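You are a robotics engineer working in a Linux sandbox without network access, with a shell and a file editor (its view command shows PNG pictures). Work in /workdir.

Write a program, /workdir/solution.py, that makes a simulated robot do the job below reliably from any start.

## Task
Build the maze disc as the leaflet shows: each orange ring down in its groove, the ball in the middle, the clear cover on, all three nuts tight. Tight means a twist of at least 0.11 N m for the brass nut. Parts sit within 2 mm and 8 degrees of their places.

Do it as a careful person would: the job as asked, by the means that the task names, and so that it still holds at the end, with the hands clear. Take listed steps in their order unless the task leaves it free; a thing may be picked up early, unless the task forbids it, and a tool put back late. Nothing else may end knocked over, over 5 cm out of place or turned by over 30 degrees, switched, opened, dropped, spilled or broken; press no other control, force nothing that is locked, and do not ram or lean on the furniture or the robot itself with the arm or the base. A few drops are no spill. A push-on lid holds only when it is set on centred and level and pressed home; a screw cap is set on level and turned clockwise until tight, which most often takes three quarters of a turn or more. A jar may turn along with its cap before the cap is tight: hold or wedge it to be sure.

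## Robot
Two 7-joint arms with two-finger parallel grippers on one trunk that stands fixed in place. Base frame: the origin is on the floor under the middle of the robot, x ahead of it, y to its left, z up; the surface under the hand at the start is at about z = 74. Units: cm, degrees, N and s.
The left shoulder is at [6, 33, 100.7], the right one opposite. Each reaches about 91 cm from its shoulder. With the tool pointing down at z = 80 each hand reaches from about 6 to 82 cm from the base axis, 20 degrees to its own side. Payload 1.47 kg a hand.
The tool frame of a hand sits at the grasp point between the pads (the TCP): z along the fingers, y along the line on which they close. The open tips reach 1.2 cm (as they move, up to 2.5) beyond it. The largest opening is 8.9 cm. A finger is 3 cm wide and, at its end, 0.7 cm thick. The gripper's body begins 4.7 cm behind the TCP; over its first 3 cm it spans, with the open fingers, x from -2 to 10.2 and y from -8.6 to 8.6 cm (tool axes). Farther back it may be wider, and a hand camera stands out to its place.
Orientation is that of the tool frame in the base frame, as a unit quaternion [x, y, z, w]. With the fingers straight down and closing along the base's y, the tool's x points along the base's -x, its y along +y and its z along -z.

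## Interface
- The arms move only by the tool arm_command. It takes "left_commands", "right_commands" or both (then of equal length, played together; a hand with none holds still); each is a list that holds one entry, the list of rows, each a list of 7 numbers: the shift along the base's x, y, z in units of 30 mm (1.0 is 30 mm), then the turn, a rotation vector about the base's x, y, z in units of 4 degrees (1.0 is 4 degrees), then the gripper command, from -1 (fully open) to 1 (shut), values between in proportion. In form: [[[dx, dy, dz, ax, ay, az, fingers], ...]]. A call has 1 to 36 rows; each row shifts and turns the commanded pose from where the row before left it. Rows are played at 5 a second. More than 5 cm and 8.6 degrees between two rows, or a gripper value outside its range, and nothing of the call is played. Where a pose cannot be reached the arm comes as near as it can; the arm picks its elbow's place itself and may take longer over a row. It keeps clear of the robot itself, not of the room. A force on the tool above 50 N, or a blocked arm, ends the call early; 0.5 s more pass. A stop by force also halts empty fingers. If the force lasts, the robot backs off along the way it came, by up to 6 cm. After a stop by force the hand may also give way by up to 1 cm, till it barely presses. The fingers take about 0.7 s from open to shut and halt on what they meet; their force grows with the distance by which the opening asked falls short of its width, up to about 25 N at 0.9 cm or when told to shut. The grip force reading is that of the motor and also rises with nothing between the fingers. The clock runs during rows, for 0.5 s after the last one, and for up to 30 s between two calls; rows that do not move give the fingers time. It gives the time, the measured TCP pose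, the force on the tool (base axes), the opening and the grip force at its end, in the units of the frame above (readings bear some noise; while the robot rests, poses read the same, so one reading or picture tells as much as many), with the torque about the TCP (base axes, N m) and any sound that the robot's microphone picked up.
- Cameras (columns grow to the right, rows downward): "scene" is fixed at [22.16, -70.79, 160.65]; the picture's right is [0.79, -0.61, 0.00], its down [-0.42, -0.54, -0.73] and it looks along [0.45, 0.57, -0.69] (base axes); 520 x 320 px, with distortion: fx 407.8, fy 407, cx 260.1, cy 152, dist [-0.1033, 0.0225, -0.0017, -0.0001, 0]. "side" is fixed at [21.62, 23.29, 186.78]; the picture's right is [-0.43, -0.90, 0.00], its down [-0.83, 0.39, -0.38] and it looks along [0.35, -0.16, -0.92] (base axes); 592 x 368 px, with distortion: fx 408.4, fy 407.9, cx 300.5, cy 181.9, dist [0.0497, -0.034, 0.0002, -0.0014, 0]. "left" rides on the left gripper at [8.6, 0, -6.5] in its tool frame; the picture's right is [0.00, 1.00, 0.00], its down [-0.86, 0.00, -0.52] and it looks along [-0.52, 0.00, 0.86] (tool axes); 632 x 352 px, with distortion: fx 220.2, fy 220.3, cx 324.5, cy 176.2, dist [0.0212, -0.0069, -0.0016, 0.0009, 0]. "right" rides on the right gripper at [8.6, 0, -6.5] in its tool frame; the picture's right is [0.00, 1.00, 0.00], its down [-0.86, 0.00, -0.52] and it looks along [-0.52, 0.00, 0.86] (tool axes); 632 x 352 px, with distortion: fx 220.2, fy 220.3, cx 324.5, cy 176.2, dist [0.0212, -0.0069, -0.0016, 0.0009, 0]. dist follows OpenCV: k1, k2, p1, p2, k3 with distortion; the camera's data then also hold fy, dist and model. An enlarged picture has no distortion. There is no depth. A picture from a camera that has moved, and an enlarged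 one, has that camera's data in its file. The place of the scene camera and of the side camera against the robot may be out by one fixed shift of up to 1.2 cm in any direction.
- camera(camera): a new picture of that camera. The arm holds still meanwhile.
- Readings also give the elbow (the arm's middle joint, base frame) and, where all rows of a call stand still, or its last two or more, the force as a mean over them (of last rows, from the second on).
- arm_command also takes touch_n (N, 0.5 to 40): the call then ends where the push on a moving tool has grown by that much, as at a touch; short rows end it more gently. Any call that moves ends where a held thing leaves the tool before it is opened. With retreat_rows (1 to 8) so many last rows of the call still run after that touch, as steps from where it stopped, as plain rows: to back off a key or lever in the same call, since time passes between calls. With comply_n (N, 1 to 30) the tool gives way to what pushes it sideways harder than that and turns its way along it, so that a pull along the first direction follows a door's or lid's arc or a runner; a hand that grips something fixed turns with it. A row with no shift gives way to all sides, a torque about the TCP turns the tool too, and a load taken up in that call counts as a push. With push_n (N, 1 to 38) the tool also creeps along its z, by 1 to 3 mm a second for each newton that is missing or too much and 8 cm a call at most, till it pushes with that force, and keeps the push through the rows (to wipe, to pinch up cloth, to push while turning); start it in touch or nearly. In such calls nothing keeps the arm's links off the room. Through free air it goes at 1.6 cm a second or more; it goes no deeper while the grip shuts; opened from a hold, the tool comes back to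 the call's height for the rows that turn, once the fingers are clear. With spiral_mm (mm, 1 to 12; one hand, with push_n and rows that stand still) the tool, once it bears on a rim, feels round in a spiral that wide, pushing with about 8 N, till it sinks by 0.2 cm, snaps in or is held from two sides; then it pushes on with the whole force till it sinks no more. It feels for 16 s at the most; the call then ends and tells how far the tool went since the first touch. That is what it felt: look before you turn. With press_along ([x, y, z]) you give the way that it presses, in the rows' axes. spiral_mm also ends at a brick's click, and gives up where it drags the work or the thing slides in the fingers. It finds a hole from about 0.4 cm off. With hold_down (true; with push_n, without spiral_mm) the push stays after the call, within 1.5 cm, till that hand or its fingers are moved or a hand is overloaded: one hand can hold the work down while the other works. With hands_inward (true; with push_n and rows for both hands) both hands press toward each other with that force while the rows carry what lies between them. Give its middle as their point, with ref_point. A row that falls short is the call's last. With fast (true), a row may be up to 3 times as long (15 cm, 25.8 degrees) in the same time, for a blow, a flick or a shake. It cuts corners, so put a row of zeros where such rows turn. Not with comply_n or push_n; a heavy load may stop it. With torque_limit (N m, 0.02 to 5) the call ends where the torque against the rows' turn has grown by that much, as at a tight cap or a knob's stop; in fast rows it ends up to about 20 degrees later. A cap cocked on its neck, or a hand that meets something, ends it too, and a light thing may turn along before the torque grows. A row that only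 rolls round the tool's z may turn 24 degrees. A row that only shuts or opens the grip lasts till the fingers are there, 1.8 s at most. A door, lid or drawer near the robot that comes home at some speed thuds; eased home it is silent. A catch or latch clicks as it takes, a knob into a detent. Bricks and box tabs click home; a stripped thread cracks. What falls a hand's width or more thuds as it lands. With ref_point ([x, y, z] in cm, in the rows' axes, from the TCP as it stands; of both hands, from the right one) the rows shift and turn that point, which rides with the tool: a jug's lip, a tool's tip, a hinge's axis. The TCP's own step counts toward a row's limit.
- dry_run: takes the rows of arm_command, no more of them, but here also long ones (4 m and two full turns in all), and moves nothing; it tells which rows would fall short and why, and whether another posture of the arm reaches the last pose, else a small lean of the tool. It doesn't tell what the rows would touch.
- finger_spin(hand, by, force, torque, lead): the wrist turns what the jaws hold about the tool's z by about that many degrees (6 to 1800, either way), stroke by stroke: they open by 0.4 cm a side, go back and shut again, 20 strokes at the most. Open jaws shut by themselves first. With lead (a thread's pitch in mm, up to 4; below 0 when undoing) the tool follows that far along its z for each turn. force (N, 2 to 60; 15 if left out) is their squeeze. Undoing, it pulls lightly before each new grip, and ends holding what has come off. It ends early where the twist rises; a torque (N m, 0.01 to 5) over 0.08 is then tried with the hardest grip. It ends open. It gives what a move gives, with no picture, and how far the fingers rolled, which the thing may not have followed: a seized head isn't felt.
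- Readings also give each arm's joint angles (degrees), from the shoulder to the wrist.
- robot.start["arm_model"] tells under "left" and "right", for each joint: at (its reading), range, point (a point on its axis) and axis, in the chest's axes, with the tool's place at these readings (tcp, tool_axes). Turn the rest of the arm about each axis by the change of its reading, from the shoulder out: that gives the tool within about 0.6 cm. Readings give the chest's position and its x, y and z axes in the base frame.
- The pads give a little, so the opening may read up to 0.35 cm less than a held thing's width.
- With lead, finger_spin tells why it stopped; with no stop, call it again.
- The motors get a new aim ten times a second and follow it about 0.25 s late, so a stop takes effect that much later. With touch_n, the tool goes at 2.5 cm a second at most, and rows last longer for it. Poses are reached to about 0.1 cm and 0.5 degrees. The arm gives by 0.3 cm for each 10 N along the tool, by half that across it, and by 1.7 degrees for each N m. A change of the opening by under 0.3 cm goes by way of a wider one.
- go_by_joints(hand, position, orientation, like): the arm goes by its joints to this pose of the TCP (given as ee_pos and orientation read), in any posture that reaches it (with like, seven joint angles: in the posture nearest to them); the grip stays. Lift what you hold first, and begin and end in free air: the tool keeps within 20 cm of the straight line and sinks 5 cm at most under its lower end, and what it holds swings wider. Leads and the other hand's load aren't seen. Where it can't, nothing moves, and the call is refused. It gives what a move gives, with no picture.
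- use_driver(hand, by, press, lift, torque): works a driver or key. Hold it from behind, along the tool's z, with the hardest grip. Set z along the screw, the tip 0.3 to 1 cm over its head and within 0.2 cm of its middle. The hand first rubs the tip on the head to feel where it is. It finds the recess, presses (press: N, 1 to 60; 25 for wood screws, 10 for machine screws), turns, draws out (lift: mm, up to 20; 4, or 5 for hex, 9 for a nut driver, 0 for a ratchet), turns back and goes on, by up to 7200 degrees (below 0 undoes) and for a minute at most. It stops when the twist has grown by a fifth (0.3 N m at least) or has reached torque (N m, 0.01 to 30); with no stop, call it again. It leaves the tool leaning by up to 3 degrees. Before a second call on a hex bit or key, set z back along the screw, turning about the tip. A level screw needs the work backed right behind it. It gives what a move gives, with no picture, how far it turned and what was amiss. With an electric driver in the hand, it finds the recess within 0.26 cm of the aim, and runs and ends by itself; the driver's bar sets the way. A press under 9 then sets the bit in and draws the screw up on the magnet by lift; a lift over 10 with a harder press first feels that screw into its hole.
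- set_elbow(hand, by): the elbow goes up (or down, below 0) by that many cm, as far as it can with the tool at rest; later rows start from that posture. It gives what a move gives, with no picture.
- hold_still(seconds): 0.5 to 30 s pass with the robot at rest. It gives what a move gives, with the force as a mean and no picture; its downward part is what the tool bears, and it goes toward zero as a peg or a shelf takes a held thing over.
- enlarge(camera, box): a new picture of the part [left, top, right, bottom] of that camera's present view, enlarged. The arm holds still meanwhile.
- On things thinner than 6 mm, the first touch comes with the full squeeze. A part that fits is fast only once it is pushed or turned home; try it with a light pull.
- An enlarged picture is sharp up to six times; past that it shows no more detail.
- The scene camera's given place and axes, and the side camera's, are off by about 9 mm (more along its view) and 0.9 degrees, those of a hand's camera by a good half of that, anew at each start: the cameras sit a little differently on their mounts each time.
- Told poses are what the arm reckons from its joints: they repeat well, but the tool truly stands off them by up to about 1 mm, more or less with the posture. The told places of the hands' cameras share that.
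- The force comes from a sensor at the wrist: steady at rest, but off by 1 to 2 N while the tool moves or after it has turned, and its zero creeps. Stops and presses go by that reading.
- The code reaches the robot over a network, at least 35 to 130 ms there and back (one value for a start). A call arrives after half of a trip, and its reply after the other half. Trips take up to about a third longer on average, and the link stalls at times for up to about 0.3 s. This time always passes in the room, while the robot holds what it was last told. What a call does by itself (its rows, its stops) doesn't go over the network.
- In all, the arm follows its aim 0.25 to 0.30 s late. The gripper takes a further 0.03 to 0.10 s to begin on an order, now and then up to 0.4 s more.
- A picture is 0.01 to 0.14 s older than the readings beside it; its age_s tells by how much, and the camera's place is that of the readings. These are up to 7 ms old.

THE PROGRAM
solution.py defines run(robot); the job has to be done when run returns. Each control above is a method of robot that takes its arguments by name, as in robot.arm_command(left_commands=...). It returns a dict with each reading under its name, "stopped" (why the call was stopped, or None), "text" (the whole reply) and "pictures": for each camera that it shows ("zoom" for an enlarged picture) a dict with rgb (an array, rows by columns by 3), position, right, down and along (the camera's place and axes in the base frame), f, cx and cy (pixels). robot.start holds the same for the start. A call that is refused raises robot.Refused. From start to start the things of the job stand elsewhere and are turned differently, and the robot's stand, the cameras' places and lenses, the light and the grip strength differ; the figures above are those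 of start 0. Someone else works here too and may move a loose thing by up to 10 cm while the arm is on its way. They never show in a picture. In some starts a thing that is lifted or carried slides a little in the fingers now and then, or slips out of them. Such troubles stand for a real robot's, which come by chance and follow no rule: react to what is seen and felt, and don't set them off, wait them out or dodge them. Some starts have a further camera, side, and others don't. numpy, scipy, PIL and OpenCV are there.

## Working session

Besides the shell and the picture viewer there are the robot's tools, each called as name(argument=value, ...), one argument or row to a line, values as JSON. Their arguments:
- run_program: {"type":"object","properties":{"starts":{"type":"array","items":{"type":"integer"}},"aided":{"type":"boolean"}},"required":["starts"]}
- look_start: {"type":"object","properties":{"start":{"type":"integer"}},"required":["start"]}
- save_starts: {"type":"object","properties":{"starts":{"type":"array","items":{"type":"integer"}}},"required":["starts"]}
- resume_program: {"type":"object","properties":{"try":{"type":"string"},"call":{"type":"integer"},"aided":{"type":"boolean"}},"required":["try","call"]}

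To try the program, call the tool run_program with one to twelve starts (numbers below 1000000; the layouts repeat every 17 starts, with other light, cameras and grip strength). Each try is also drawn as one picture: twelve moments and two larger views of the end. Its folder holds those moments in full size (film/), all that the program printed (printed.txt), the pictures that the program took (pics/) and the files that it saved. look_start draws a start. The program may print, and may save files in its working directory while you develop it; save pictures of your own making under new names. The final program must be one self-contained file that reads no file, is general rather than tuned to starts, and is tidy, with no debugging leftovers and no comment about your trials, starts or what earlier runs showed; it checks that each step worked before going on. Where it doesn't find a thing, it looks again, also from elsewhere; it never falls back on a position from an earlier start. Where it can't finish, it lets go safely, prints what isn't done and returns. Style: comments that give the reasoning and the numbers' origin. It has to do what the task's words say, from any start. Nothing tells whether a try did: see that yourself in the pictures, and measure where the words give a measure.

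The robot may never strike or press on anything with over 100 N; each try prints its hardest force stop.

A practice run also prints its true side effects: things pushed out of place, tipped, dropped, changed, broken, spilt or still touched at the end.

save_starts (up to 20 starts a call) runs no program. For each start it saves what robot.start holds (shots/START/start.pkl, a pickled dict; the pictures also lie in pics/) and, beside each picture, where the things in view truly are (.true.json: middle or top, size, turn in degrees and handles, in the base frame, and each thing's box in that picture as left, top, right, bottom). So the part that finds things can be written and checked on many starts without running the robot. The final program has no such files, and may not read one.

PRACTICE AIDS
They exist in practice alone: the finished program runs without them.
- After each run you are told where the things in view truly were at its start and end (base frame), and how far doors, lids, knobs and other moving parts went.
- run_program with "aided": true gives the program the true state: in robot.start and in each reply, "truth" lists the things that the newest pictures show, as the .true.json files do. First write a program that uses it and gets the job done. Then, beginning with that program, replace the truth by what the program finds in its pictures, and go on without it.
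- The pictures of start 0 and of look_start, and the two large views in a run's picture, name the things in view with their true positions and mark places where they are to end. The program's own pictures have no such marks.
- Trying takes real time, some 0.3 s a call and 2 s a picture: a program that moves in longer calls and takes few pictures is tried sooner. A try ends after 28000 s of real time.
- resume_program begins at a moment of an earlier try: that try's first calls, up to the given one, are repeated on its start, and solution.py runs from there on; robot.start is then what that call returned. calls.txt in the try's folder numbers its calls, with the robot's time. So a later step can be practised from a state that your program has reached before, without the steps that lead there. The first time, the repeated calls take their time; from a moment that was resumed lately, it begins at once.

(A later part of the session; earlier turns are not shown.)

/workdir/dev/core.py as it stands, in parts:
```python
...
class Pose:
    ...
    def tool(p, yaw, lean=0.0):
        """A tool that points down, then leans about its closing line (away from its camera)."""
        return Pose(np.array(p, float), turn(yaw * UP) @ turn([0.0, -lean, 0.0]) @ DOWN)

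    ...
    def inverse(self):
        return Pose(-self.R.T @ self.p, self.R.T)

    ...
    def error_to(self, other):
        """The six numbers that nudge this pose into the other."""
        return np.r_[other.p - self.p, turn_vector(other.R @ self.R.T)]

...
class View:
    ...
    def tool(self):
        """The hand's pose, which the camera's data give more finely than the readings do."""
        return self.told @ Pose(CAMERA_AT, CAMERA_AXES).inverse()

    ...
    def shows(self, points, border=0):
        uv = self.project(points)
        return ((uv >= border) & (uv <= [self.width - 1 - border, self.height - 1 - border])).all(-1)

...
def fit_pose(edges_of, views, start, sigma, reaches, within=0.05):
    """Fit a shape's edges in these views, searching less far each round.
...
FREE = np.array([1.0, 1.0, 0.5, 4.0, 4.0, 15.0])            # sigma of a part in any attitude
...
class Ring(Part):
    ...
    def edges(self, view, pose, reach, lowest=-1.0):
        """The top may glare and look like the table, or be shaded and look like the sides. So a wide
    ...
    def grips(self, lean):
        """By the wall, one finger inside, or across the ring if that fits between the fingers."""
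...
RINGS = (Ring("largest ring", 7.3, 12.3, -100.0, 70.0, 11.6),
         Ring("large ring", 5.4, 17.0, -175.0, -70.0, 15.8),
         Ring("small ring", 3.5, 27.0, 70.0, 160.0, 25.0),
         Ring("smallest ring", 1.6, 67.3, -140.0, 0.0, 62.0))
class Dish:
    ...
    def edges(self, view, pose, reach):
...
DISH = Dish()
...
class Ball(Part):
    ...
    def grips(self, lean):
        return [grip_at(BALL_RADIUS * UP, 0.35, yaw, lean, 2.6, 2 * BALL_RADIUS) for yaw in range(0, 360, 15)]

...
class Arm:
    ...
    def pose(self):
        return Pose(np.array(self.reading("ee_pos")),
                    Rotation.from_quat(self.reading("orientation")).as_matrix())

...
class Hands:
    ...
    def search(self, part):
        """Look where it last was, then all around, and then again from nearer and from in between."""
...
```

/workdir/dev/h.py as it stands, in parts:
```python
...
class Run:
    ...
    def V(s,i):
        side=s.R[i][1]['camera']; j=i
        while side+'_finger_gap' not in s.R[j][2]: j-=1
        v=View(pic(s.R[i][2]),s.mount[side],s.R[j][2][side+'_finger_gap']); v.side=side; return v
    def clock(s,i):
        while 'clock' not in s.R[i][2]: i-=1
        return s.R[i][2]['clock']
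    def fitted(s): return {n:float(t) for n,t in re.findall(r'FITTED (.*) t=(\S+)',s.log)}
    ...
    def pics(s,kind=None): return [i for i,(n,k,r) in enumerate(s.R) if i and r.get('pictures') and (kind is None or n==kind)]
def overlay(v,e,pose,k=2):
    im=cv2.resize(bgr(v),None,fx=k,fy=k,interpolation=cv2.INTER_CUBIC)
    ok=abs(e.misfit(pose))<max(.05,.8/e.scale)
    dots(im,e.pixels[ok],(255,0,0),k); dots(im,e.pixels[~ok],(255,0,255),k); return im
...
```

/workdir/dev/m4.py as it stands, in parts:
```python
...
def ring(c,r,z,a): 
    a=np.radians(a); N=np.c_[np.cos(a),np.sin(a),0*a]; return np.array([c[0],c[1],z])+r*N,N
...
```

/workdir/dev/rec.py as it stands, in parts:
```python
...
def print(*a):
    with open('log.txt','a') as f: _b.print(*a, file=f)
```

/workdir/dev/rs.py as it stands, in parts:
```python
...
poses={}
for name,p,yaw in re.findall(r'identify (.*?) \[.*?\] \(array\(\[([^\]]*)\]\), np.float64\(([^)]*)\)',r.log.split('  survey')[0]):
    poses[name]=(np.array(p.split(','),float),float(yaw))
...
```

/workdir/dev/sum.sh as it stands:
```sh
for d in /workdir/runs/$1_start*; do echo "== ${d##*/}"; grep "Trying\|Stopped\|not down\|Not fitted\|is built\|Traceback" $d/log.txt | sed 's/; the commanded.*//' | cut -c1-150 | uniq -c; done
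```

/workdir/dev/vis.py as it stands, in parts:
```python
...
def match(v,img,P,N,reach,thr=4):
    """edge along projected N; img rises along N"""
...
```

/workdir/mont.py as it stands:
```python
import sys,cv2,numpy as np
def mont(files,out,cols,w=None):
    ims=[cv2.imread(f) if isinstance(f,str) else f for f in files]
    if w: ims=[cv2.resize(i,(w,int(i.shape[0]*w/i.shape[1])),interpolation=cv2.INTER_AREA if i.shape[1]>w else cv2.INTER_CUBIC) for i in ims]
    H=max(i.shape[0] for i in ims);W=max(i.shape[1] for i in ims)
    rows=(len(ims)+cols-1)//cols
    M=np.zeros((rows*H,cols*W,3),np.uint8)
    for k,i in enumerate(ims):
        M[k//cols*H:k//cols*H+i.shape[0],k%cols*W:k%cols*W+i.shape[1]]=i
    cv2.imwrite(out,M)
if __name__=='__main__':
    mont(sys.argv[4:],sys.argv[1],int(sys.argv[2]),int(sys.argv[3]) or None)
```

run_program(
  starts=[80,81,82,83,84,85],
)

```text
start 80: the program ran to its end; ended at 1111 s after 368 calls; force stops 0; side effects: none; picture: runs/021_start80/film.png
truly, at the start (base frame, cm): smallest maze ring middle [52.3, -31.2, 74.9], turned -123.0 degrees; small maze ring middle [88.1, 51.4, 74.9], turned 107.0 degrees; large maze ring middle [68.2, -33.6, 74.9], turned -111.0 degrees; largest maze ring middle [50.8, -11.9, 74.9], turned -44.0 degrees; steel ball middle [74.3, 16.4, 74.6], turned -57.0 degrees; clear cover middle [52.7, 49.0, 75.8], turned 97.0 degrees; brass nut middle [75.8, 26.3, 74.7], turned 28.0 degrees; brass nut middle [75.1, 37.6, 74.7], turned 138.0 degrees; brass nut middle [67.1, 27.4, 74.7], turned -121.0 degrees; ball holder middle [73.5, -4.0, 74.6], turned -90.0 degrees; lamp module middle [56.0, 70.0, 76.1], turned -90.0 degrees; tower pole middle [55.0, 80.0, 76.9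], turned -90.0 degrees; maze dish middle [60.5, 12.0, 76.4], turned -90.0 degrees; cover rest middle [54.7, 38.8, 74.6], turned -84.0 degrees
truly, at the end (base frame, cm): smallest maze ring middle [60.0, 11.9, 76.0], turned -89.0 degrees; small maze ring middle [60.5, 11.9, 76.0], turned -89.0 degrees; large maze ring middle [60.4, 12.4, 76.0], turned -90.0 degrees; largest maze ring middle [60.6, 12.1, 76.0], turned -90.0 degrees; steel ball middle [60.5, 12.0, 75.9], turned 3.0 degrees; clear cover middle [60.4, 12.0, 77.9], turned 30.0 degrees; brass nut middle [55.7, 3.9, 78.0], turned 52.0 degrees; brass nut middle [55.8, 20.2, 78.0], turned 98.0 degrees; brass nut middle [69.9, 12.0, 78.0], turned 172.0 degrees; lamp module middle [56.0, 70.0, 76.1], turned -90.0 degrees; tower pole middle [55.0, 80.0, 76.9], turned -90.0 degrees; lamp module middle [67.0, 69.0, 76.1], turned -90.0 degrees; cover rest middle [54.7, 38.8, 74.6], turned -84.0 degrees; tower lid middle [67.0, 79.5, 74.8], turned -90.0 degrees

start 81: the program ran to its end; ended at 1360 s after 543 calls; force stops 0; side effects: none; picture: runs/021_start81/film.png
truly, at the start (base frame, cm): smallest maze ring middle [56.5, -24.8, 74.9], turned -141.0 degrees; small maze ring middle [73.6, 61.4, 74.9], turned -100.0 degrees; large maze ring middle [74.5, -21.5, 74.9], turned 127.0 degrees; largest maze ring middle [48.0, -4.3, 74.9], turned -66.0 degrees; steel ball middle [62.7, -3.8, 74.6], turned 163.0 degrees; clear cover middle [55.0, 48.9, 76.1], turned 17.0 degrees; brass nut middle [66.1, 7.0, 74.7], turned 86.0 degrees; brass nut middle [74.7, 16.7, 74.7], turned 123.0 degrees; brass nut middle [76.0, 34.6, 74.7], turned -78.0 degrees; maze dish middle [60.5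, 22.0, 76.4], turned -90.0 degrees; cover rest middle [58.3, 42.4, 74.6], turned -106.0 degrees
truly, at the end (base frame, cm): smallest maze ring middle [60.0, 21.9, 76.0], turned -90.0 degrees; small maze ring middle [60.5, 21.9, 76.0], turned -91.0 degrees; large maze ring middle [60.5, 22.4, 76.0], turned -90.0 degrees; largest maze ring middle [60.6, 22.1, 76.0], turned -91.0 degrees; steel ball middle [60.4, 21.9, 75.9], turned -21.0 degrees; clear cover middle [60.4, 22.0, 77.9], turned 29.0 degrees; brass nut middle [69.9, 21.9, 78.0], turned 104.0 degrees; brass nut middle [55.6, 13.9, 78.0], turned 117.0 degrees; brass nut middle [55.8, 30.3, 78.0], turned -170.0 degrees; lamp module middle [56.0, 80.0, 76.1], turned -90.0 degrees; peg carrier middle [40.5, -95.0, 78.5], turned -90.0 degrees; lamp module middle [67.0, 79.0, 76.1], turned -90.0 degrees; cover rest middle [58.3, 42.4, 74.6], turned -106.0 degrees; pallet plate middle [55.5, -95.0, 76.7], turned -90.0 degrees; tower lid middle [67.0, 89.5, 74.8], turned -90.0 degrees

start 82: the program ran to its end; ended at 1004 s after 452 calls; force stops 0; side effects: none; picture: runs/021_start82/film.png
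truly, at the start (base frame, cm): smallest maze ring middle [46.4, -18.0, 74.9], turned -30.0 degrees; small maze ring middle [78.1, 60.8, 74.9], turned 103.0 degrees; large maze ring middle [81.3, -21.1, 74.9], turned 73.0 degrees; largest maze ring middle [59.0, -0.9, 74.9], turned 89.0 degrees; steel ball middle [68.4, -23.6, 74.6], turned 9.0 degrees; clear cover middle [55.4, 54.8, 75.6], turned -110.0 degrees; brass nut middle [75.2, 35.0, 74.7], turned 32.0 degrees; brass nut middle [66.5, 38.0, 74.7], turned 137.0 degrees; brass nut middle [72.3, 40.5, 74.7], turned 146.0 degrees; cover rest middle [55.4, 40.7, 74.6], turned -77.0 degrees; maze dish middle [60.5, 22.0, 76.4], turned -90.0 degrees; ball holder middle [73.5, 6.0, 74.6], turned -90.0 degrees
truly, at the end (base frame, cm): smallest maze ring middle [46.4, -18.0, 74.9], turned -30.0 degrees; small maze ring middle [60.6, 21.9, 76.2], turned -92.0 degrees; large maze ring middle [60.6, 22.4, 76.0], turned -89.0 degrees; largest maze ring middle [60.7, 22.0, 76.0], turned -90.0 degrees; clear cover middle [55.4, 54.8, 75.6], turned -110.0 degrees; brass nut middle [75.2, 35.0, 74.7], turned 32.0 degrees; brass nut middle [66.5, 38.0, 74.7], turned 137.0 degrees; brass nut middle [72.3, 40.5, 74.7], turned 146.0 degrees; lamp module middle [56.0, 80.0, 76.1], turned -90.0 degrees; tower pole middle [55.0, 90.0, 76.9], turned -90.0 degrees; peg carrier middle [40.5, -95.0, 78.5], turned -90.0 degrees; cover rest middle [55.4, 40.7, 74.6], turned -77.0 degrees; lamp module middle [67.0, 79.0, 76.1], turned -90.0 degrees; carrier rest middle [40.5, -95.0, 74.6], turned -90.0 degrees; pallet plate middle [55.5, -95.0, 76.7], turned -90.0 degrees; tower lid middle [67.0, 89.5, 74.8], turned -90.0 degrees

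start 83: the program ran to its end; ended at 1276 s after 470 calls; force stops 0; side effects: none; picture: runs/021_start83/film.png
truly, at the start (base frame, cm): smallest maze ring middle [46.4, -34.5, 74.9], turned 141.0 degrees; small maze ring middle [85.5, 38.1, 74.9], turned -20.0 degrees; large maze ring middle [73.0, -31.1, 74.9], turned 0.0 degrees; largest maze ring middle [54.4, -11.5, 74.9], turned -129.0 degrees; clear cover middle [51.3, 39.7, 76.1], turned -28.0 degrees; brass nut middle [44.1, 14.4, 74.7], turned 172.0 degrees; brass nut middle [71.0, 24.3, 74.7], turned -1.0 degrees; brass nut middle [75.4, 27.4, 74.7], turned -72.0 degrees; lamp module middle [56.0, 70.0, 76.1], turned -90.0 degrees; tower pole middle [55.0, 80.0, 76.9], turned -90.0 degrees; lamp module middle [67.0, 69.0, 76.1], turned -90.0 degrees; tower lid middle [67.0, 79.5, 74.8], turned -90.0 degrees; cover rest middle [57.7, 38.8, 74.6], turned -112.0 degrees
truly, at the end (base frame, cm): smallest maze ring middle [60.0, 11.8, 76.0], turned -90.0 degrees; small maze ring middle [60.5, 11.8, 76.0], turned -91.0 degrees; large maze ring middle [60.5, 12.4, 76.0], turned -91.0 degrees; largest maze ring middle [60.6, 12.0, 76.0], turned -91.0 degrees; steel ball middle [60.5, 12.1, 75.9], turned -97.0 degrees; clear cover middle [60.5, 12.0, 77.9], turned -91.0 degrees; brass nut middle [69.9, 11.8, 78.0], turned 160.0 degrees; brass nut middle [55.6, 3.9, 78.0], turned -129.0 degrees; brass nut middle [55.9, 20.3, 78.0], turned -138.0 degrees; lamp module middle [56.0, 70.0, 76.1], turned -90.0 degrees; tower pole middle [55.0, 80.0, 76.9], turned -90.0 degrees; lamp module middle [67.0, 69.0, 76.1], turned -90.0 degrees; tower lid middle [67.0, 79.5, 74.8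], turned -90.0 degrees; cover rest middle [57.7, 38.8, 74.6], turned -112.0 degrees

start 84: the program ran to its end; ended at 1073 s after 359 calls; force stops 0; side effects: none; picture: runs/021_start84/film.png
truly, at the start (base frame, cm): smallest maze ring middle [59.2, -32.7, 74.9], turned -58.0 degrees; small maze ring middle [84.4, 44.9, 74.9], turned 95.0 degrees; large maze ring middle [59.2, -16.1, 74.9], turned -55.0 degrees; largest maze ring middle [38.1, -5.1, 74.9], turned 33.0 degrees; steel ball middle [67.4, -2.3, 74.6], turned -68.0 degrees; clear cover middle [52.6, 42.0, 76.1], turned 85.0 degrees; brass nut middle [76.4, 3.8, 74.7], turned 32.0 degrees; brass nut middle [67.3, 42.5, 74.7], turned 169.0 degrees; brass nut middle [73.1, 29.8, 74.7], turned -156.0 degrees; ball holder middle [73.5, -4.0, 74.6], turned -90.0 degrees; maze dish middle [60.5, 12.0, 76.4], turned -90.0 degrees; cover rest middle [56.1, 41.1, 74.6], turned -81.0 degrees
truly, at the end (base frame, cm): smallest maze ring middle [59.9, 11.8, 76.0], turned -89.0 degrees; small maze ring middle [60.4, 11.9, 76.0], turned -90.0 degrees; large maze ring middle [60.4, 12.4, 76.0], turned -91.0 degrees; largest maze ring middle [60.6, 12.0, 76.0], turned -90.0 degrees; steel ball middle [60.5, 12.1, 75.9], turned -9.0 degrees; clear cover middle [60.4, 12.0, 77.9], turned 30.0 degrees; brass nut middle [55.7, 3.9, 78.0], turned 29.0 degrees; brass nut middle [69.9, 12.0, 78.0], turned 162.0 degrees; brass nut middle [55.8, 20.2, 78.0], turned 87.0 degrees; lamp module middle [56.0, 70.0, 76.1], turned -90.0 degrees; tower pole middle [55.0, 80.0, 76.9], turned -90.0 degrees; lamp module middle [67.0, 69.0, 76.1], turned -90.0 degrees; cover rest middle [56.1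, 41.1, 74.6], turned -81.0 degrees

start 85: the program ran to its end; ended at 1416 s after 547 calls; force stops 0; side effects: none; picture: runs/021_start85/film.png
truly, at the start (base frame, cm): smallest maze ring middle [38.8, -2.4, 74.9], turned 154.0 degrees; small maze ring middle [73.7, 38.8, 74.9], turned -110.0 degrees; large maze ring middle [72.8, -37.9, 74.9], turned -28.0 degrees; largest maze ring middle [52.2, -23.5, 74.9], turned -21.0 degrees; steel ball middle [76.3, -21.2, 74.6], turned 94.0 degrees; clear cover middle [50.4, 28.2, 76.1], turned -4.0 degrees; brass nut middle [76.6, 27.7, 74.7], turned 146.0 degrees; brass nut middle [66.0, 14.9, 74.7], turned 161.0 degrees; brass nut middle [73.5, 9.0, 74.7], turned 151.0 degrees; cover rest middle [55.0, 27.0, 74.6], turned -91.0 degrees; maze dish middle [60.5, 2.0, 76.4], turned -90.0 degrees; ball holder middle [73.5, -14.0, 74.6], turned -90.0 degrees
truly, at the end (base frame, cm): smallest maze ring middle [60.0, 1.9, 76.0], turned -90.0 degrees; small maze ring middle [60.5, 1.9, 76.0], turned -91.0 degrees; large maze ring middle [60.5, 2.4, 76.0], turned -90.0 degrees; largest maze ring middle [60.6, 2.0, 76.0], turned -90.0 degrees; clear cover middle [60.4, 2.0, 77.9], turned 30.0 degrees; brass nut middle [55.7, 10.2, 78.0], turned 143.0 degrees; brass nut middle [69.9, 2.0, 78.0], turned 64.0 degrees; brass nut middle [55.8, -6.2, 78.0], turned 116.0 degrees; tower pole middle [55.0, 70.0, 76.9], turned -90.0 degrees; lamp module middle [56.0, 60.0, 76.1], turned -90.0 degrees; lamp module middle [67.0, 59.0, 76.1], turned -90.0 degrees; tower lid middle [67.0, 69.5, 74.8], turned -90.0 degrees
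```

```bash
cd /workdir; sh dev/sum.sh 021
```

```text
== 021_start80
      1 The maze disc is built and its nuts are tight.
== 021_start81
      2 Trying again: the ball is not in the middle.
      1 The maze disc is built and its nuts are tight.
== 021_start82
      1 Trying again: the right hand did not get to its aim (stopped in row 6 (right hand): the held thing left the tool
      1 Trying again: the left hand did not get to its aim (stopped in row 5 (left hand): the held thing left the tool
      3 Trying again: the small ring does not drop into its groove.
      1 Trying again: the left hand did not get to its aim (stopped in row 12 (left hand): the held thing left the tool
      2 Trying again: the small ring does not drop into its groove.
      1 Trying again: the left hand did not get to its aim (stopped in row 6 (left hand): the held thing left the tool
      1 Trying again: the left hand did not get to its aim (stopped in row 12 (left hand): the held thing left the tool
      3 Trying again: the small ring does not drop into its groove.
      1 Trying again: the left hand did not get to its aim (stopped in row 5 (left hand): the held thing left the tool
      1 Stopped: the small ring could not be fitted in twelve attempts.
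      1 Not fitted: small ring, smallest ring, ball, cover, nut 1, nut 2, nut 3.
== 021_start83
      1 Trying again: the ball is not in the middle.
      1 The maze disc is built and its nuts are tight.
== 021_start84
      1 The maze disc is built and its nuts are tight.
== 021_start85
      1 Trying again: the left hand did not get to its aim (stopped in row 5 (left hand): the held thing left the tool
      2 Trying again: the ball is not in the middle.
      1 The maze disc is built and its nuts are tight.
```

```bash
cd /workdir; sed -n '/FITTED large ring/,$p' runs/021_start82/log.txt | grep -v "settle\|share\|identify" | sed 's/np.float64//g; s/array//g; s/; the comm.*//' | cut -c1-150 | head -90
```

```text
FITTED large ring t=399.3
  take small ring left at [78.45 60.82 76.72] lean -20 winding 192 slack 2.6 t=408.7
    look (([78.18, 60.6 , 73.96]), (-7.3), (0.0), ([-0.07, -0.48,  0.06])) [-16.4  52.   -5.3  68.2  -0.7  40.6  14.5]
    grip False 7.33 7.4 27.6 [-0.18 -0.5  -0.3 ]
  put down small ring [46.46 69.99 73.92] 15
  take small ring left at [46.46 69.99 76.89] lean 0 winding 272 slack 17.7 t=432.4
    look (([46.29, 69.75, 73.97]), (16.0), (0.0), ([-1.66, -2.39,  0.56])) [-16.3  27.  -29.3 107.8  17.2  49.7  80.6]
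    grip False 7.35 7.4 28.0 [0.11 0.19 0.13]
    gauge [-0.44  0.22  2.46] [-0.36  0.25 -0.  ]
    confirm 0.9223300970873787 1.4014978188589273
    dish [ 0.11 -0.34  0.   -0.   -0.   -0.03] 0.9940298507462687
    touch [-0.19 -0.6   1.31  0.12  0.04 -0.19] [0.6, -0.8, 0.9]
    circle 0.05 None [ 0.14 -0.85 -1.89] [0.6, -0.7, 3.5]
    circle 0.1 None [ 0.38 -0.99 -1.99] [0.7, -0.9, 3.8]
    circle 0.15 None [ 0.38 -0.89 -1.99] [0.9, -0.8, 4.0]
    circle 0.2 None [-0.56 -0.25 -1.59] [1.3, -0.7, 3.8]
Trying again: the small ring does not drop into its groove.
  put down small ring [46.29 69.75 73.92] 16
  take small ring left at [46.29 69.75 76.89] lean 0 winding 94 slack 17.9 t=496.1
    look (([46.39, 69.83, 73.98]), (16.8), (0.0), ([0.99, 0.83, 0.57])) [-42.   23.4  -0.4 109.2   0.4  47.4 -86.6]
    grip False 7.35 7.4 28.2 [-0.6   0.41  0.23]
    gauge [ 0.31 -0.3   2.51] [-0.23  0.37 -0.29]
    confirm 0.9714285714285714 0.6808671354992774
    dish [-0.69  0.63 -0.11  0.01  0.01  0.47] 0.9940476190476191
    touch [ 0.01 -0.43  4.8  -0.04 -0.07  0.05] [-0.1, 0.3, 0.2]
    circle 0.05 None [ 0.26  0.12 -1.4 ] [-1.5, 2.4, 3.9]
    circle 0.1 None [ 0.62 -0.25 -1.4 ] [-1.1, 2.7, 4.0]
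    circle 0.15 None [ 0.61 -0.17 -1.4 ] [-1.3, 2.5, 4.3]
    circle 0.2 None [ 0.56 -0.38 -1.5 ] [-0.3, 0.7, 2.7]
Trying again: the small ring does not drop into its groove.
  put down small ring [46.39 69.83 73.92] 17
  take small ring left at [46.39 69.83 76.89] lean 0 winding 214 slack 17.8 t=565.1
    look (([46.3 , 69.98, 73.96]), (17.2), (0.0), ([-0.9 ,  1.46,  0.4 ])) [-21.6  25.5 -22.9 108.4  13.1  48.7  25.6]
    grip False 7.35 7.4 28.0 [-0.5   0.38 -0.07]
    gauge [0.21 0.82 2.05] [-0.31  0.43  0.2 ]
    confirm 0.9694656488549618 0.7948394497119226
    dish [ 0.32 -1.24  0.16 -0.01  0.01  0.3 ] 0.9938837920489296
    touch [-0.42 -0.47  3.98  0.18 -0.26 -0.1 ] [-0.6, 0.2, -0.4]
    circle 0.05 None [ 0.26 -0.81 -1.53] [-3.9, 0.9, 6.0]
    circle 0.1 None [ 0.37 -0.71 -1.53] [-2.1, 0.4, 3.7]
    circle 0.15 None [ 0.46 -0.61 -1.53] [-3.0, 0.4, 4.6]
    circle 0.2 None [ 0.16 -0.29 -1.92] [-1.6, -0.1, 3.2]
Trying again: the small ring does not drop into its groove.
  put down small ring [46.3  69.98 73.92] 17
  take small ring left at [46.3  69.98 76.89] lean 0 winding 35 slack 17.8 t=623.7
    look (([46.27, 69.74, 73.97]), (17.1), (0.0), ([-0.3 , -2.35,  0.52])) [ -49.1   23.6    7.1  109.    -3.9   47.5 -142.8]
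    grip False 7.35 7.4 27.6 [ 0.3   0.42 -0.57]
    gauge [-0.07 -0.66  1.72] [-0.03 -0.11 -0.27]
Trying again: the left hand did not get to its aim (stopped in row 12 (left hand): the held thing left the tool
  take small ring left at [48.51 61.46 77.32] lean 0 winding 123 slack 20.6 t=647.6
    look (([48.63, 61.18, 74.39]), (36.7), (6.6), ([-0.05,  0.26,  0.23])) [-35.4  19.2  -1.3 114.8   9.1  48.2 -66.2]
    grip False 7.35 7.4 27.4 [-0.22 -0.09 -0.55]
    gauge [ 0.56 -0.49  1.27] [-0.   -0.2  -0.01]
    confirm 0.9615384615384616 2.8877353941499955
    gauge [0.47 0.36 1.44] [ 0.46 -0.55  2.41]
    confirm 0.9906542056074766 0.6838898937405873
    dish [ 0.22  1.05  0.23  0.01  0.   -0.38] 0.9940119760479041
    touch [ 0.33 -0.02  4.24  0.24  0.49 -0.12] [-0.5, 0.1, -0.4]
    circle 0.05 None [ 0.36  0.14 -1.56] [-2.8, 0.8, 4.4]
    circle 0.1 None [ 0.46  0.06 -1.66] [-2.5, 1.0, 4.5]
    circle 0.15 None [ 0.36 -0.04 -1.66] [-0.1, 1.2, 2.7]
    circle 0.2 None [ 0.16  0.16 -1.66] [-0.3, -0.3, 3.0]
Trying again: the small ring does not drop into its groove.
  put down small ring [ 36.46 -12.01  73.92] 116
  take small ring left at [ 36.46 -12.01  76.89] lean 0 winding 212 slack 18.1 t=728.3
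    look (([ 36.43, -12.08,  73.98]), (116.5), (0.0), ([-0.29, -0.69,  0.58])) [ 33.7  25.1  24.4 109.2 -13.8  48.5  41.3]
    grip False 7.33 7.4 27.7 [ 0.09  0.39 -0.17]
    gauge [-0.11 -0.67  2.21] [-0.13  0.18 -0.09]
    confirm 0.9607843137254902 1.791504906463262
    dish [-0.19  0.03  0.19  0.01 -0.    0.29] 0.9938650306748467
    touch [ 0.13 -0.05  4.05 -0.27 -0.05  0.26] [0.5, -0.1, -0.5]
    circle 0.05 None [ 1.03 -0.28 -1.55] [-0.2, 0.1, 4.9]
    circle 0.1 None [ 1.38 -0.27 -1.55] [-0.6, 0.9, 4.9]
    circle 0.15 None [ 1.28 -0.27 -1.55] [0.3, 0.5, 3.9]
    circle 0.2 None [ 1.03 -0.28 -1.55] [0.4, -0.3, 3.6]
Trying again: the small ring does not drop into its groove.
  put down small ring [ 36.43 -12.08  73.92] 116
  take small ring left at [ 36.43 -12.08  76.89] lean 0 winding 112 slack 18.1 t=779.6
    look (([ 36.37, -12.03,  73.97]), (116.3), (0.0), ([-0.62,  0.48,  0.55])) [ 20.8  28.5  39.1 109.3 -23.5  49.8 -51.3]
    grip False 7.35 7.4 28.0 [ 0.27  0.47 -0.47]
Trying again: the left hand did not get to its aim (stopped in row 6 (left hand): the held thing left the tool
  take small ring left at [ 36.17 -11.81  76.96] lean 0 winding 114 slack 18.5 t=811.2
    look (([ 36.23, -11.85,  73.98]), (117.9), (0.0), ([ 0.61, -0.43, -0.02])) [ 32.1  24.6  26.2 110.3 -14.6  48.1 -56.6]
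    grip False 7.35 7.4 27.8 [-0.45  0.08 -0.67]
    gauge [-0.65  0.75  1.4 ] [ 0.25  0.01 -0.23]
Trying again: the left hand did not get to its aim (stopped in row 12 (left hand): the held thing left the tool
  take small ring left at [47.82  1.79 76.94] lean 0 winding 223 slack 20.3 t=845.6
    look (([47.77,  1.79, 73.99]), (146.3), (0.0), ([-0.46,  0.1 ,  0.26])) [  4.   23.5  35.1 114.4 -17.9  47.5  55.6]
    grip False 7.33 7.4 27.7 [ 0.23  0.04 -0.17]
    gauge [-0.34 -0.95  2.17] [-0.15 -0.13 -0.34]
```

```bash
cd /workdir; for s in 80 81 83 84 85; do echo "== $s"; sed -n '/FITTED smallest ring/,/FITTED ball/p' runs/021_start$s/log.txt | awk '/ball aloft/{f=1} f&&/gauge|confirm|middle \[|settle|ball \[|ball None/{printf "%s |", $0} /ball \[|ball None/{f=0; print ""}' | sed 's/  */ /g' | cut -c1-330; done
```

```text
== 80
 gauge [0.08 0.74 0.84] [ 0.09 -0.07 -0.53] | confirm [0. 0. 0.] | middle [ 0.41 -0.37 -0. ] 0.9855072463768116 | settle 0.84/0.28 0.65/0.36 1.44/0.43 0.82/0.37 0.86/0.59 0.74/0.36 0.52/0.37 0.81/0.37 | middle [ 0.93 0.12 -0. ] 0.9176470588235294 | ball [0.9 0. 0. ] |
== 81
 gauge [0.53 0.27 0.66] [ 0.18 -0.14 -0.11] | confirm [-0.18 -0.02 0.16] | middle [ 1.14 0.05 -0. ] 0.9538461538461539 | settle 0.45/0.22 0.34/0.18 0.47/0.18 1.19/0.18 0.36/0.42 0.36/0.08 0.95/0.08 0.36/0.08 | middle [ 1.06 -0.26 -0. ] 0.9444444444444444 | ball [ 1.8 -0.6 0. ] |

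 gauge [ 0.5 -0.06 0.03] [ 0.09 -0.07 0.05] | confirm [-0.18 -0.02 0.16] | middle [ 1.11 -0.19 -0. ] 0.9242424242424242 | settle 0.38/0.50 0.61/0.41 0.37/0.48 0.82/0.31 0.56/0.41 0.37/0.50 0.31/0.53 0.79/0.31 | middle [ 0.97 -0.46 -0. ] 0.967391304347826 | ball [1.8 0. 0. ] |

 gauge [0.31 0.62 0.43] [-0.04 0.32 -0.11] | confirm [-0.18 -0.02 0.16] | middle [ 0.8 -0.13 -0. ] 0.9482758620689655 | settle 0.39/0.21 0.31/0.55 1.01/0.17 0.20/0.17 | middle [ 0.71 -0.03 -0. ] 0.9247311827956989 | ball [ 0.9 -0.6 0. ] |
== 83

 gauge [ 0.61 -0.36 -0.15] [-0.25 0.05 -0.02] | confirm [-0.22 -0.25 0.06] | middle [ 0.98 -0.1 -0. ] 0.9705882352941176 | settle 0.50/0.19 0.51/0.50 1.00/0.19 0.51/0.19 0.76/0.19 0.85/0.69 0.32/0.19 1.18/0.19 | middle [0.54 0.25 0. ] 1.0 | ball [1.8 0.9 0. ] |

 gauge [-0.03 0.2 -0.1 ] [ 0.2 0.15 -0.36] | confirm [0. 0. 0.] | middle [ 0.71 -0.27 -0. ] 0.9545454545454546 | settle 0.63/0.31 0.51/0.28 0.53/0.31 0.54/0.28 0.40/0.63 0.57/0.48 1.14/0.42 0.87/0.32 | middle [ 0.69 0.01 -0. ] 0.9787234042553191 | ball [ 0.3 -0.3 0. ] |
== 84
 gauge [-0.36 0.46 0.18] [ 0.1 -0.06 -0.25] | confirm [-0.17 -0.24 0.17] | middle [ 0.39 0.04 -0. ] 0.9661016949152542 | settle 0.43/0.06 0.41/0.06 0.37/0.06 1.19/0.06 0.91/0.06 0.52/0.06 0.58/0.06 1.16/0.06 | middle [ 0.53 -0.31 -0. ] 0.9230769230769231 | ball [0.9 0.6 0. ] |
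== 85

 gauge [-0.29 0.41 0.7 ] [ 0.33 -0.11 -0.31] | confirm [0. 0. 0.] | middle [ 0.66 -0.03 -0. ] 0.9384615384615385 | settle 0.82/0.32 0.43/0.47 0.46/0.32 0.42/0.30 0.63/0.32 0.24/0.42 0.25/0.30 | middle [ 0.22 -0.22 0. ] 1.0 | ball [ 1.2 -0.9 0. ] |

 gauge [ 0.48 -0.12 -0.5 ] [-0.36 0.05 0.06] | confirm [-0.03 -0.18 -0.15] | middle [ 0.54 -0.69 -0. ] 0.9733333333333334 | settle 0.56/0.25 0.46/0.33 0.49/0.27 0.70/0.33 1.04/0.25 0.89/0.25 0.76/0.33 0.79/0.33 | middle [ 0.32 -0.57 -0. ] 0.9680851063829787 | ball [ 0. -1.5 0. ] |

 gauge [ 0.75 -0.2 0.4 ] [ 0.05 -0.15 0.06] | confirm [-0.67 0.3 0.78] | middle [ 0.25 -0.52 -0. ] 0.9871794871794872 | settle 0.30/0.21 | middle [ 0.04 -0.26 -0. ] 0.989247311827957 | ball [ 0.3 -0.9 0. ] |
```

```bash
cd /workdir/dev; cat > g1.py <<'E'
import re,glob,sys,numpy as np
for d in sorted(sum((glob.glob(f'/workdir/runs/{p}_start*') for p in sys.argv[1:]),[])):
    L=open(d+'/log.txt').read(); out={}
    for blk in re.split(r'  take ',L)[1:]:
        name=re.match(r'(.*?) (left|right)',blk)[1]
        g=re.findall(r'gauge \[([^\]]*)\] \[([^\]]*)\]',blk); t=re.search(r'touch \[([^\]]*)\]',blk)
        if g:
            p,a=(np.array(x.split(),float) for x in g[-1])
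            out.setdefault(name.replace(' ring',''),[]).append(f"{p[2]:.1f}"+(f"/{np.hypot(*a[:2]):.0f}°" if np.hypot(*a[:2])>1 else '')+(f">{float(t[1].split()[2]):.1f}" if t else ''))
    m=re.findall(r'calibrated \w+ \[([^\]]*)\] \[',L)[-1]
    print(d[-2:],' '.join(f"{k[:8]}:{','.join(v[:3])}" for k,v in out.items() if k not in('nut 2','nut 3')), '| drops',L.count('left the tool'))
E
python3 g1.py 015 021; grep -h calibrated ../runs/021_start8[0-3]/log.txt
```

```text
71 largest:0.9>-0.7 large:0.3>-0.5 small:0.6>4.1 smallest:0.3>1.2 ball:-0.1 cover:-0.7>-0.4 nut 1:1.2>-5.2 | drops 0
72 largest:0.4>1.8 large:0.3>0.1 | drops 0
73 largest:0.3>-1.0 large:-0.2>2.0 small:0.1>3.0 smallest:-0.2>2.9 ball:0.2 cover:-0.8>-0.2 nut 1:1.3>-4.9 | drops 0
74 largest:0.0>-0.6 large:0.2>2.1 small:0.3>3.5 smallest:0.2>1.6 ball:0.6 cover:0.5>-0.3 nut 1:0.7>-4.8 | drops 0
75 largest:-0.3>-0.9 large:1.1>0.7,-0.7/3°>1.8 small:1.3>0.2 smallest:-0.5>-0.1 ball:-0.5 cover:-0.7>-0.2 nut 1:0.7>-5.0 | drops 0
76 largest:-0.0>-0.7,-0.9>-0.5 large:0.6>-0.6 small:-0.2>-0.4 smallest:0.2>2.0 ball:-0.1 cover:-0.7>-0.1 nut 1:0.6>-1.1 | drops 0
77 largest:-12.7/5°>-0.6 large:-0.9>-0.7 small:0.1>-0.0 smallest:0.5>1.9 ball:0.6 cover:-0.1>6.5,-0.3>-0.3 nut 1:-0.3>-1.4 | drops 0
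78 largest:-0.1>-0.8 large:0.7>0.4 small:0.8>1.9 smallest:0.7>-0.9 ball:0.0 cover:0.2>-0.3 nut 1:0.1>-5.1 | drops 0
79 largest:0.2>-0.9 large:0.1>-0.7 small:-0.7>2.9 smallest:-0.1>1.6 ball:-0.2 cover:0.6>2.3,-0.6>-0.4 nut 1:-0.5>-5.1 | drops 1
80 largest:0.4>-0.5 large:0.1>-0.6 small:0.1>-0.5 smallest:0.1>1.8 ball:0.8 cover:-0.7>0.9 nut 1:-0.0>0.1 | drops 0
81 largest:1.1>-0.9 large:0.9>-0.6 small:0.9>3.3 smallest:0.1>1.6,0.5>1.9,0.7>1.7 ball:0.7,0.0,0.4 cover:0.6>1.0 nut 1:0.1>0.7 | drops 0
82 largest:2.7>2.7 large:2.4>1.4 small:2.5>1.3,2.5>4.8,2.0>4.0 | drops 6
83 largest:0.5>-0.3 large:0.7>-0.1 small:0.4>3.3 smallest:0.1>2.4,0.3>3.2 ball:-0.1,-0.1 cover:0.0>0.6 nut 1:0.3>0.1 | drops 0
84 largest:0.7>-0.4 large:0.1>1.3 small:0.5>1.8 smallest:-0.1>1.7 ball:0.2 cover:-0.7>0.9 nut 1:-0.1>0.2 | drops 0
85 largest:-1.0/1°>-0.4 large:1.3>-0.1 small:-0.4>0.2 smallest:-0.2>-0.4,0.3>1.6,-0.1/1°>-0.7 ball:0.7,-0.5,0.4 cover:-0.6>0.4 nut 1:0.1>-0.9 | drops 1
  calibrated left [-0.29 -0.58 -0.13  0.42  0.23 -0.57] [60.58 11.97 75.53] 0.7107057321524873 0.998007662835249
  calibrated right [-0.17  0.25  0.65 -0.32  0.42 -0.34]
  calibrated left [ 0.4  -0.03 -0.74 -0.48 -0.11 -0.25] [60.49 22.05 75.51] -0.03196927351328974 0.9954784130688448
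  calibrated right [-0.31  0.04 -0.23 -0.35 -0.09  0.13]
  calibrated left [ 0.52 -0.57 -1.44 -0.23  0.07 -0.17] [60.46 21.99 75.42] 0.059710367680378726 0.9944874851013111
  calibrated right [-0.01  0.02 -0.1  -0.47 -0.44  0.69]
  calibrated left [-0.06 -0.08  1.38 -0.31  0.01  0.19] [60.47 12.1  75.46] 0.2161135776746065 0.9980637473935061
  calibrated right [ 0.09 -0.44 -0.29  0.22 -0.04 -0.59]
```

```bash
cd /workdir/dev; cat > k1.py <<'E'
from h import *
core.print=lambda *a:None
for name in ('021_start82','021_start83','021_start81','021_start80'):
    r=Run(name); side=re.findall(r'calibrated (\w+) \[[^\]]*\] \[',r.log)[-1]; F=r.fitted(); out=[]
    I=[i for i in r.pics() if r.R[i][1]['camera']==side and r.clock(i)<F['large ring']]
    for i in I:
        v=r.V(i)
        if not v.shows(r.dish.p) or np.linalg.norm(v.pose.p-r.dish.p)>26: continue
        p,s=fit_pose(DISH.edges,[v],r.dish,FREE,(.3,.2,.1))
        if s>.6:
            e=r.dish.error_to(p); out.append(f"d{np.linalg.norm(v.pose.p-r.dish.p):.0f} z{e[2]*10:+.1f} xy{np.hypot(*e[:2])*10:.1f} t{np.hypot(*e[3:5]):.1f}")
    print(name,r.dish.p[2],'\n  ',' | '.join(out))
    print('  ',{k:(np.round(v,3) if k!='rgb' else 0) for k,v in r.R[0][2]['pictures'][side].items() if k in('f','fy','cx','cy','dist')})
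E
python3 k1.py
```

```text
021_start82 75.42 
   d22 z+0.2 xy0.1 t0.1 | d24 z-0.1 xy0.1 t0.0 | d23 z-0.1 xy0.2 t0.1 | d21 z+0.1 xy0.2 t0.1 | d23 z-0.2 xy0.2 t0.2 | d23 z+0.2 xy0.3 t0.1 | d18 z-0.0 xy0.1 t0.1 | d21 z-0.1 xy0.3 t0.1 | d21 z+0.1 xy0.6 t0.1 | d17 z-0.0 xy0.2 t0.1 | d21 z+0.0 xy0.3 t0.1 | d21 z+0.0 xy0.3 t0.1
   {'f': np.float64(220.2), 'cx': np.float64(324.5), 'cy': np.float64(176.2), 'fy': np.float64(220.3), 'dist': array([ 0.02, -0.01, -0.  ,  0.  ,  0.  ])}
021_start83 75.46 
   d20 z+0.1 xy0.2 t0.1 | d20 z+0.3 xy0.2 t0.0 | d19 z-0.1 xy0.1 t0.1 | d20 z-0.2 xy0.1 t0.1 | d19 z-0.1 xy0.3 t0.0 | d22 z+0.1 xy0.1 t0.1 | d15 z+0.4 xy0.2 t0.0 | d19 z-0.0 xy0.3 t0.2 | d19 z+0.3 xy0.4 t0.2 | d15 z+0.3 xy0.4 t0.0 | d19 z+0.3 xy0.5 t0.1 | d19 z+0.3 xy0.5 t0.1
   {'f': np.float64(220.2), 'cx': np.float64(324.5), 'cy': np.float64(176.2), 'fy': np.float64(220.3), 'dist': array([ 0.02, -0.01, -0.  ,  0.  ,  0.  ])}
021_start81 75.51 
   d21 z+0.0 xy0.1 t0.0 | d22 z-0.1 xy0.2 t0.1 | d22 z-0.0 xy0.1 t0.0 | d22 z+0.1 xy0.2 t0.1 | d22 z-0.1 xy0.2 t0.1 | d22 z-0.0 xy0.3 t0.1 | d17 z-0.1 xy0.3 t0.0 | d21 z-0.0 xy0.2 t0.1 | d21 z-0.2 xy0.1 t0.1 | d16 z-0.0 xy0.0 t0.1 | d21 z-0.1 xy0.4 t0.1 | d21 z-0.1 xy0.5 t0.1
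   {'f': np.float64(220.2), 'cx': np.float64(324.5), 'cy': np.float64(176.2), 'fy': np.float64(220.3), 'dist': array([ 0.02, -0.01, -0.  ,  0.  ,  0.  ])}
021_start80 75.53 
   d23 z+0.1 xy0.2 t0.3 | d21 z-0.1 xy0.3 t0.3 | d20 z+0.0 xy0.1 t0.2 | d21 z+0.3 xy0.2 t0.1 | d21 z+0.1 xy0.5 t0.3 | d24 z+0.2 xy0.3 t0.4 | d17 z+0.3 xy0.7 t0.2 | d20 z+0.0 xy0.7 t0.3 | d20 z-0.1 xy0.5 t0.2 | d16 z+0.0 xy0.3 t0.2 | d20 z+0.2 xy0.3 t0.2 | d20 z+0.2 xy0.3 t0.2
   {'f': np.float64(220.2), 'cx': np.float64(324.5), 'cy': np.float64(176.2), 'fy': np.float64(220.3), 'dist': array([ 0.02, -0.01, -0.  ,  0.  ,  0.  ])}
```

```bash
cd /workdir/dev; grep -m22 "gauge\|circle\|touch\|check\|look" ../runs/021_start82/log.txt | sed 's/np.float64//g; s/array//g' | cut -c1-130; python3 - <<'E'
from h import *
core.print=lambda *a:None
r=Run('021_start82'); ring=RINGS[2]
I=[i for i in r.pics() if 432<r.clock(i)<470]; print([(i,r.clock(i)) for i in I])
ims=[]
for i in I[1:3]:
    v=r.V(i); g=[g for g in ring.grips(0) if g.width>5]
    best=max((fit_pose(ring.edges,[v],v.tool@x.hand.inverse(),FREE,(1,.5,.25,.12,.08)) for x in g),key=lambda t:t[1])
    print(best[1],(v.tool.inverse()@best[0]).p,g[0].hand.inverse().p); ims.append(overlay(v,ring.edges(v,best[0],.08),best[0]))
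cv2.imwrite('o.png',np.vstack(ims))
E
```

```text
    look (([59.03, -0.88, 73.95]), (-110.6), (0.0), ([-0.34,  0.33,  0.04])) [ 37.3  30.8   1.   97.6  -0.6  51.6 -32. ]
    gauge [-0.42  0.19  2.68] [0.01 0.14 1.23]
    touch [-0.42  0.23  2.7  -0.08 -0.24  0.16] [-0.1, 0.4, -0.3]
    circle 0.05 None [ 0.27  0.04 -2.49] [-2.7, 0.6, 5.1]
    check largest ring [-0.15 -0.86 -0.39] [ 0.01 -0.14 -0.04] -0.21 0.99
    look (([ 81.4 , -20.61,  74.  ]), (92.9), (0.0), ([-0.57,  0.38,  0.14])) [  1.   55.8  14.8  58.1  -4.9  61.  -51.7]
    look (([ 81.45, -20.61,  74.02]), (98.2), (0.0), ([-0.24, -1.26, -0.32])) [  6.7  55.1   5.   57.7 -13.4  61.5  56.8]
    look (([51.02, -2.28, 73.97]), (116.0), (0.0), ([ 5.66, -2.66,  0.47])) [ 30.6  35.3   6.3  90.5  -4.7  54.3 -58.3]
    look (([51.  , -2.27, 74.  ]), (116.0), (0.0), ([-0.26,  0.06,  0.79])) [ 32.4  36.4   3.7  88.1  -2.7  55.9 -57.1]
    look (([51.23, -2.26, 73.98]), (115.8), (0.0), ([-1.19, -0.82, -0.21])) [ 30.8  36.3   5.5  88.6  -4.2  54.9 -56.7]
    gauge [-1.02  0.67  2.42] [-0.12 -0.38  0.66]
    touch [ 0.15  0.3   1.36 -0.21 -0.12 -0.08] [-0.3, -0.1, 0.4]
    circle 0.05 None [ 0.31 -0.09 -1.95] [-2.3, 0.4, 4.7]
    circle 0.1 None [ 0.22 -0.19 -2.11] [-2.0, 1.3, 4.5]
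    check largest ring [-0.2  -0.51 -0.34] [ 0.12 -0.03 -0.11] -0.19 0.99
    check large ring [ 0.59 -0.06 -0.5 ] [-0.02  0.01  0.85] -0.47 1.0
    look (([78.18, 60.6 , 73.96]), (-7.3), (0.0), ([-0.07, -0.48,  0.06])) [-16.4  52.   -5.3  68.2  -0.7  40.6  14.5]
    look (([46.29, 69.75, 73.97]), (16.0), (0.0), ([-1.66, -2.39,  0.56])) [-16.3  27.  -29.3 107.8  17.2  49.7  80.6]
    gauge [-0.44  0.22  2.46] [-0.36  0.25 -0.  ]
    touch [-0.19 -0.6   1.31  0.12  0.04 -0.19] [0.6, -0.8, 0.9]
    circle 0.05 None [ 0.14 -0.85 -1.89] [0.6, -0.7, 3.5]
    circle 0.1 None [ 0.38 -0.99 -1.99] [0.7, -0.9, 3.8]
[(197, 436.5), (203, 444.5), (205, 452.3)]
0.9453781512605042 [ 0.04 -0.03  2.73] [0.   0.   2.97]
0.6666666666666666 [ 0.05 -0.02  2.71] [0.   0.   2.97]
```

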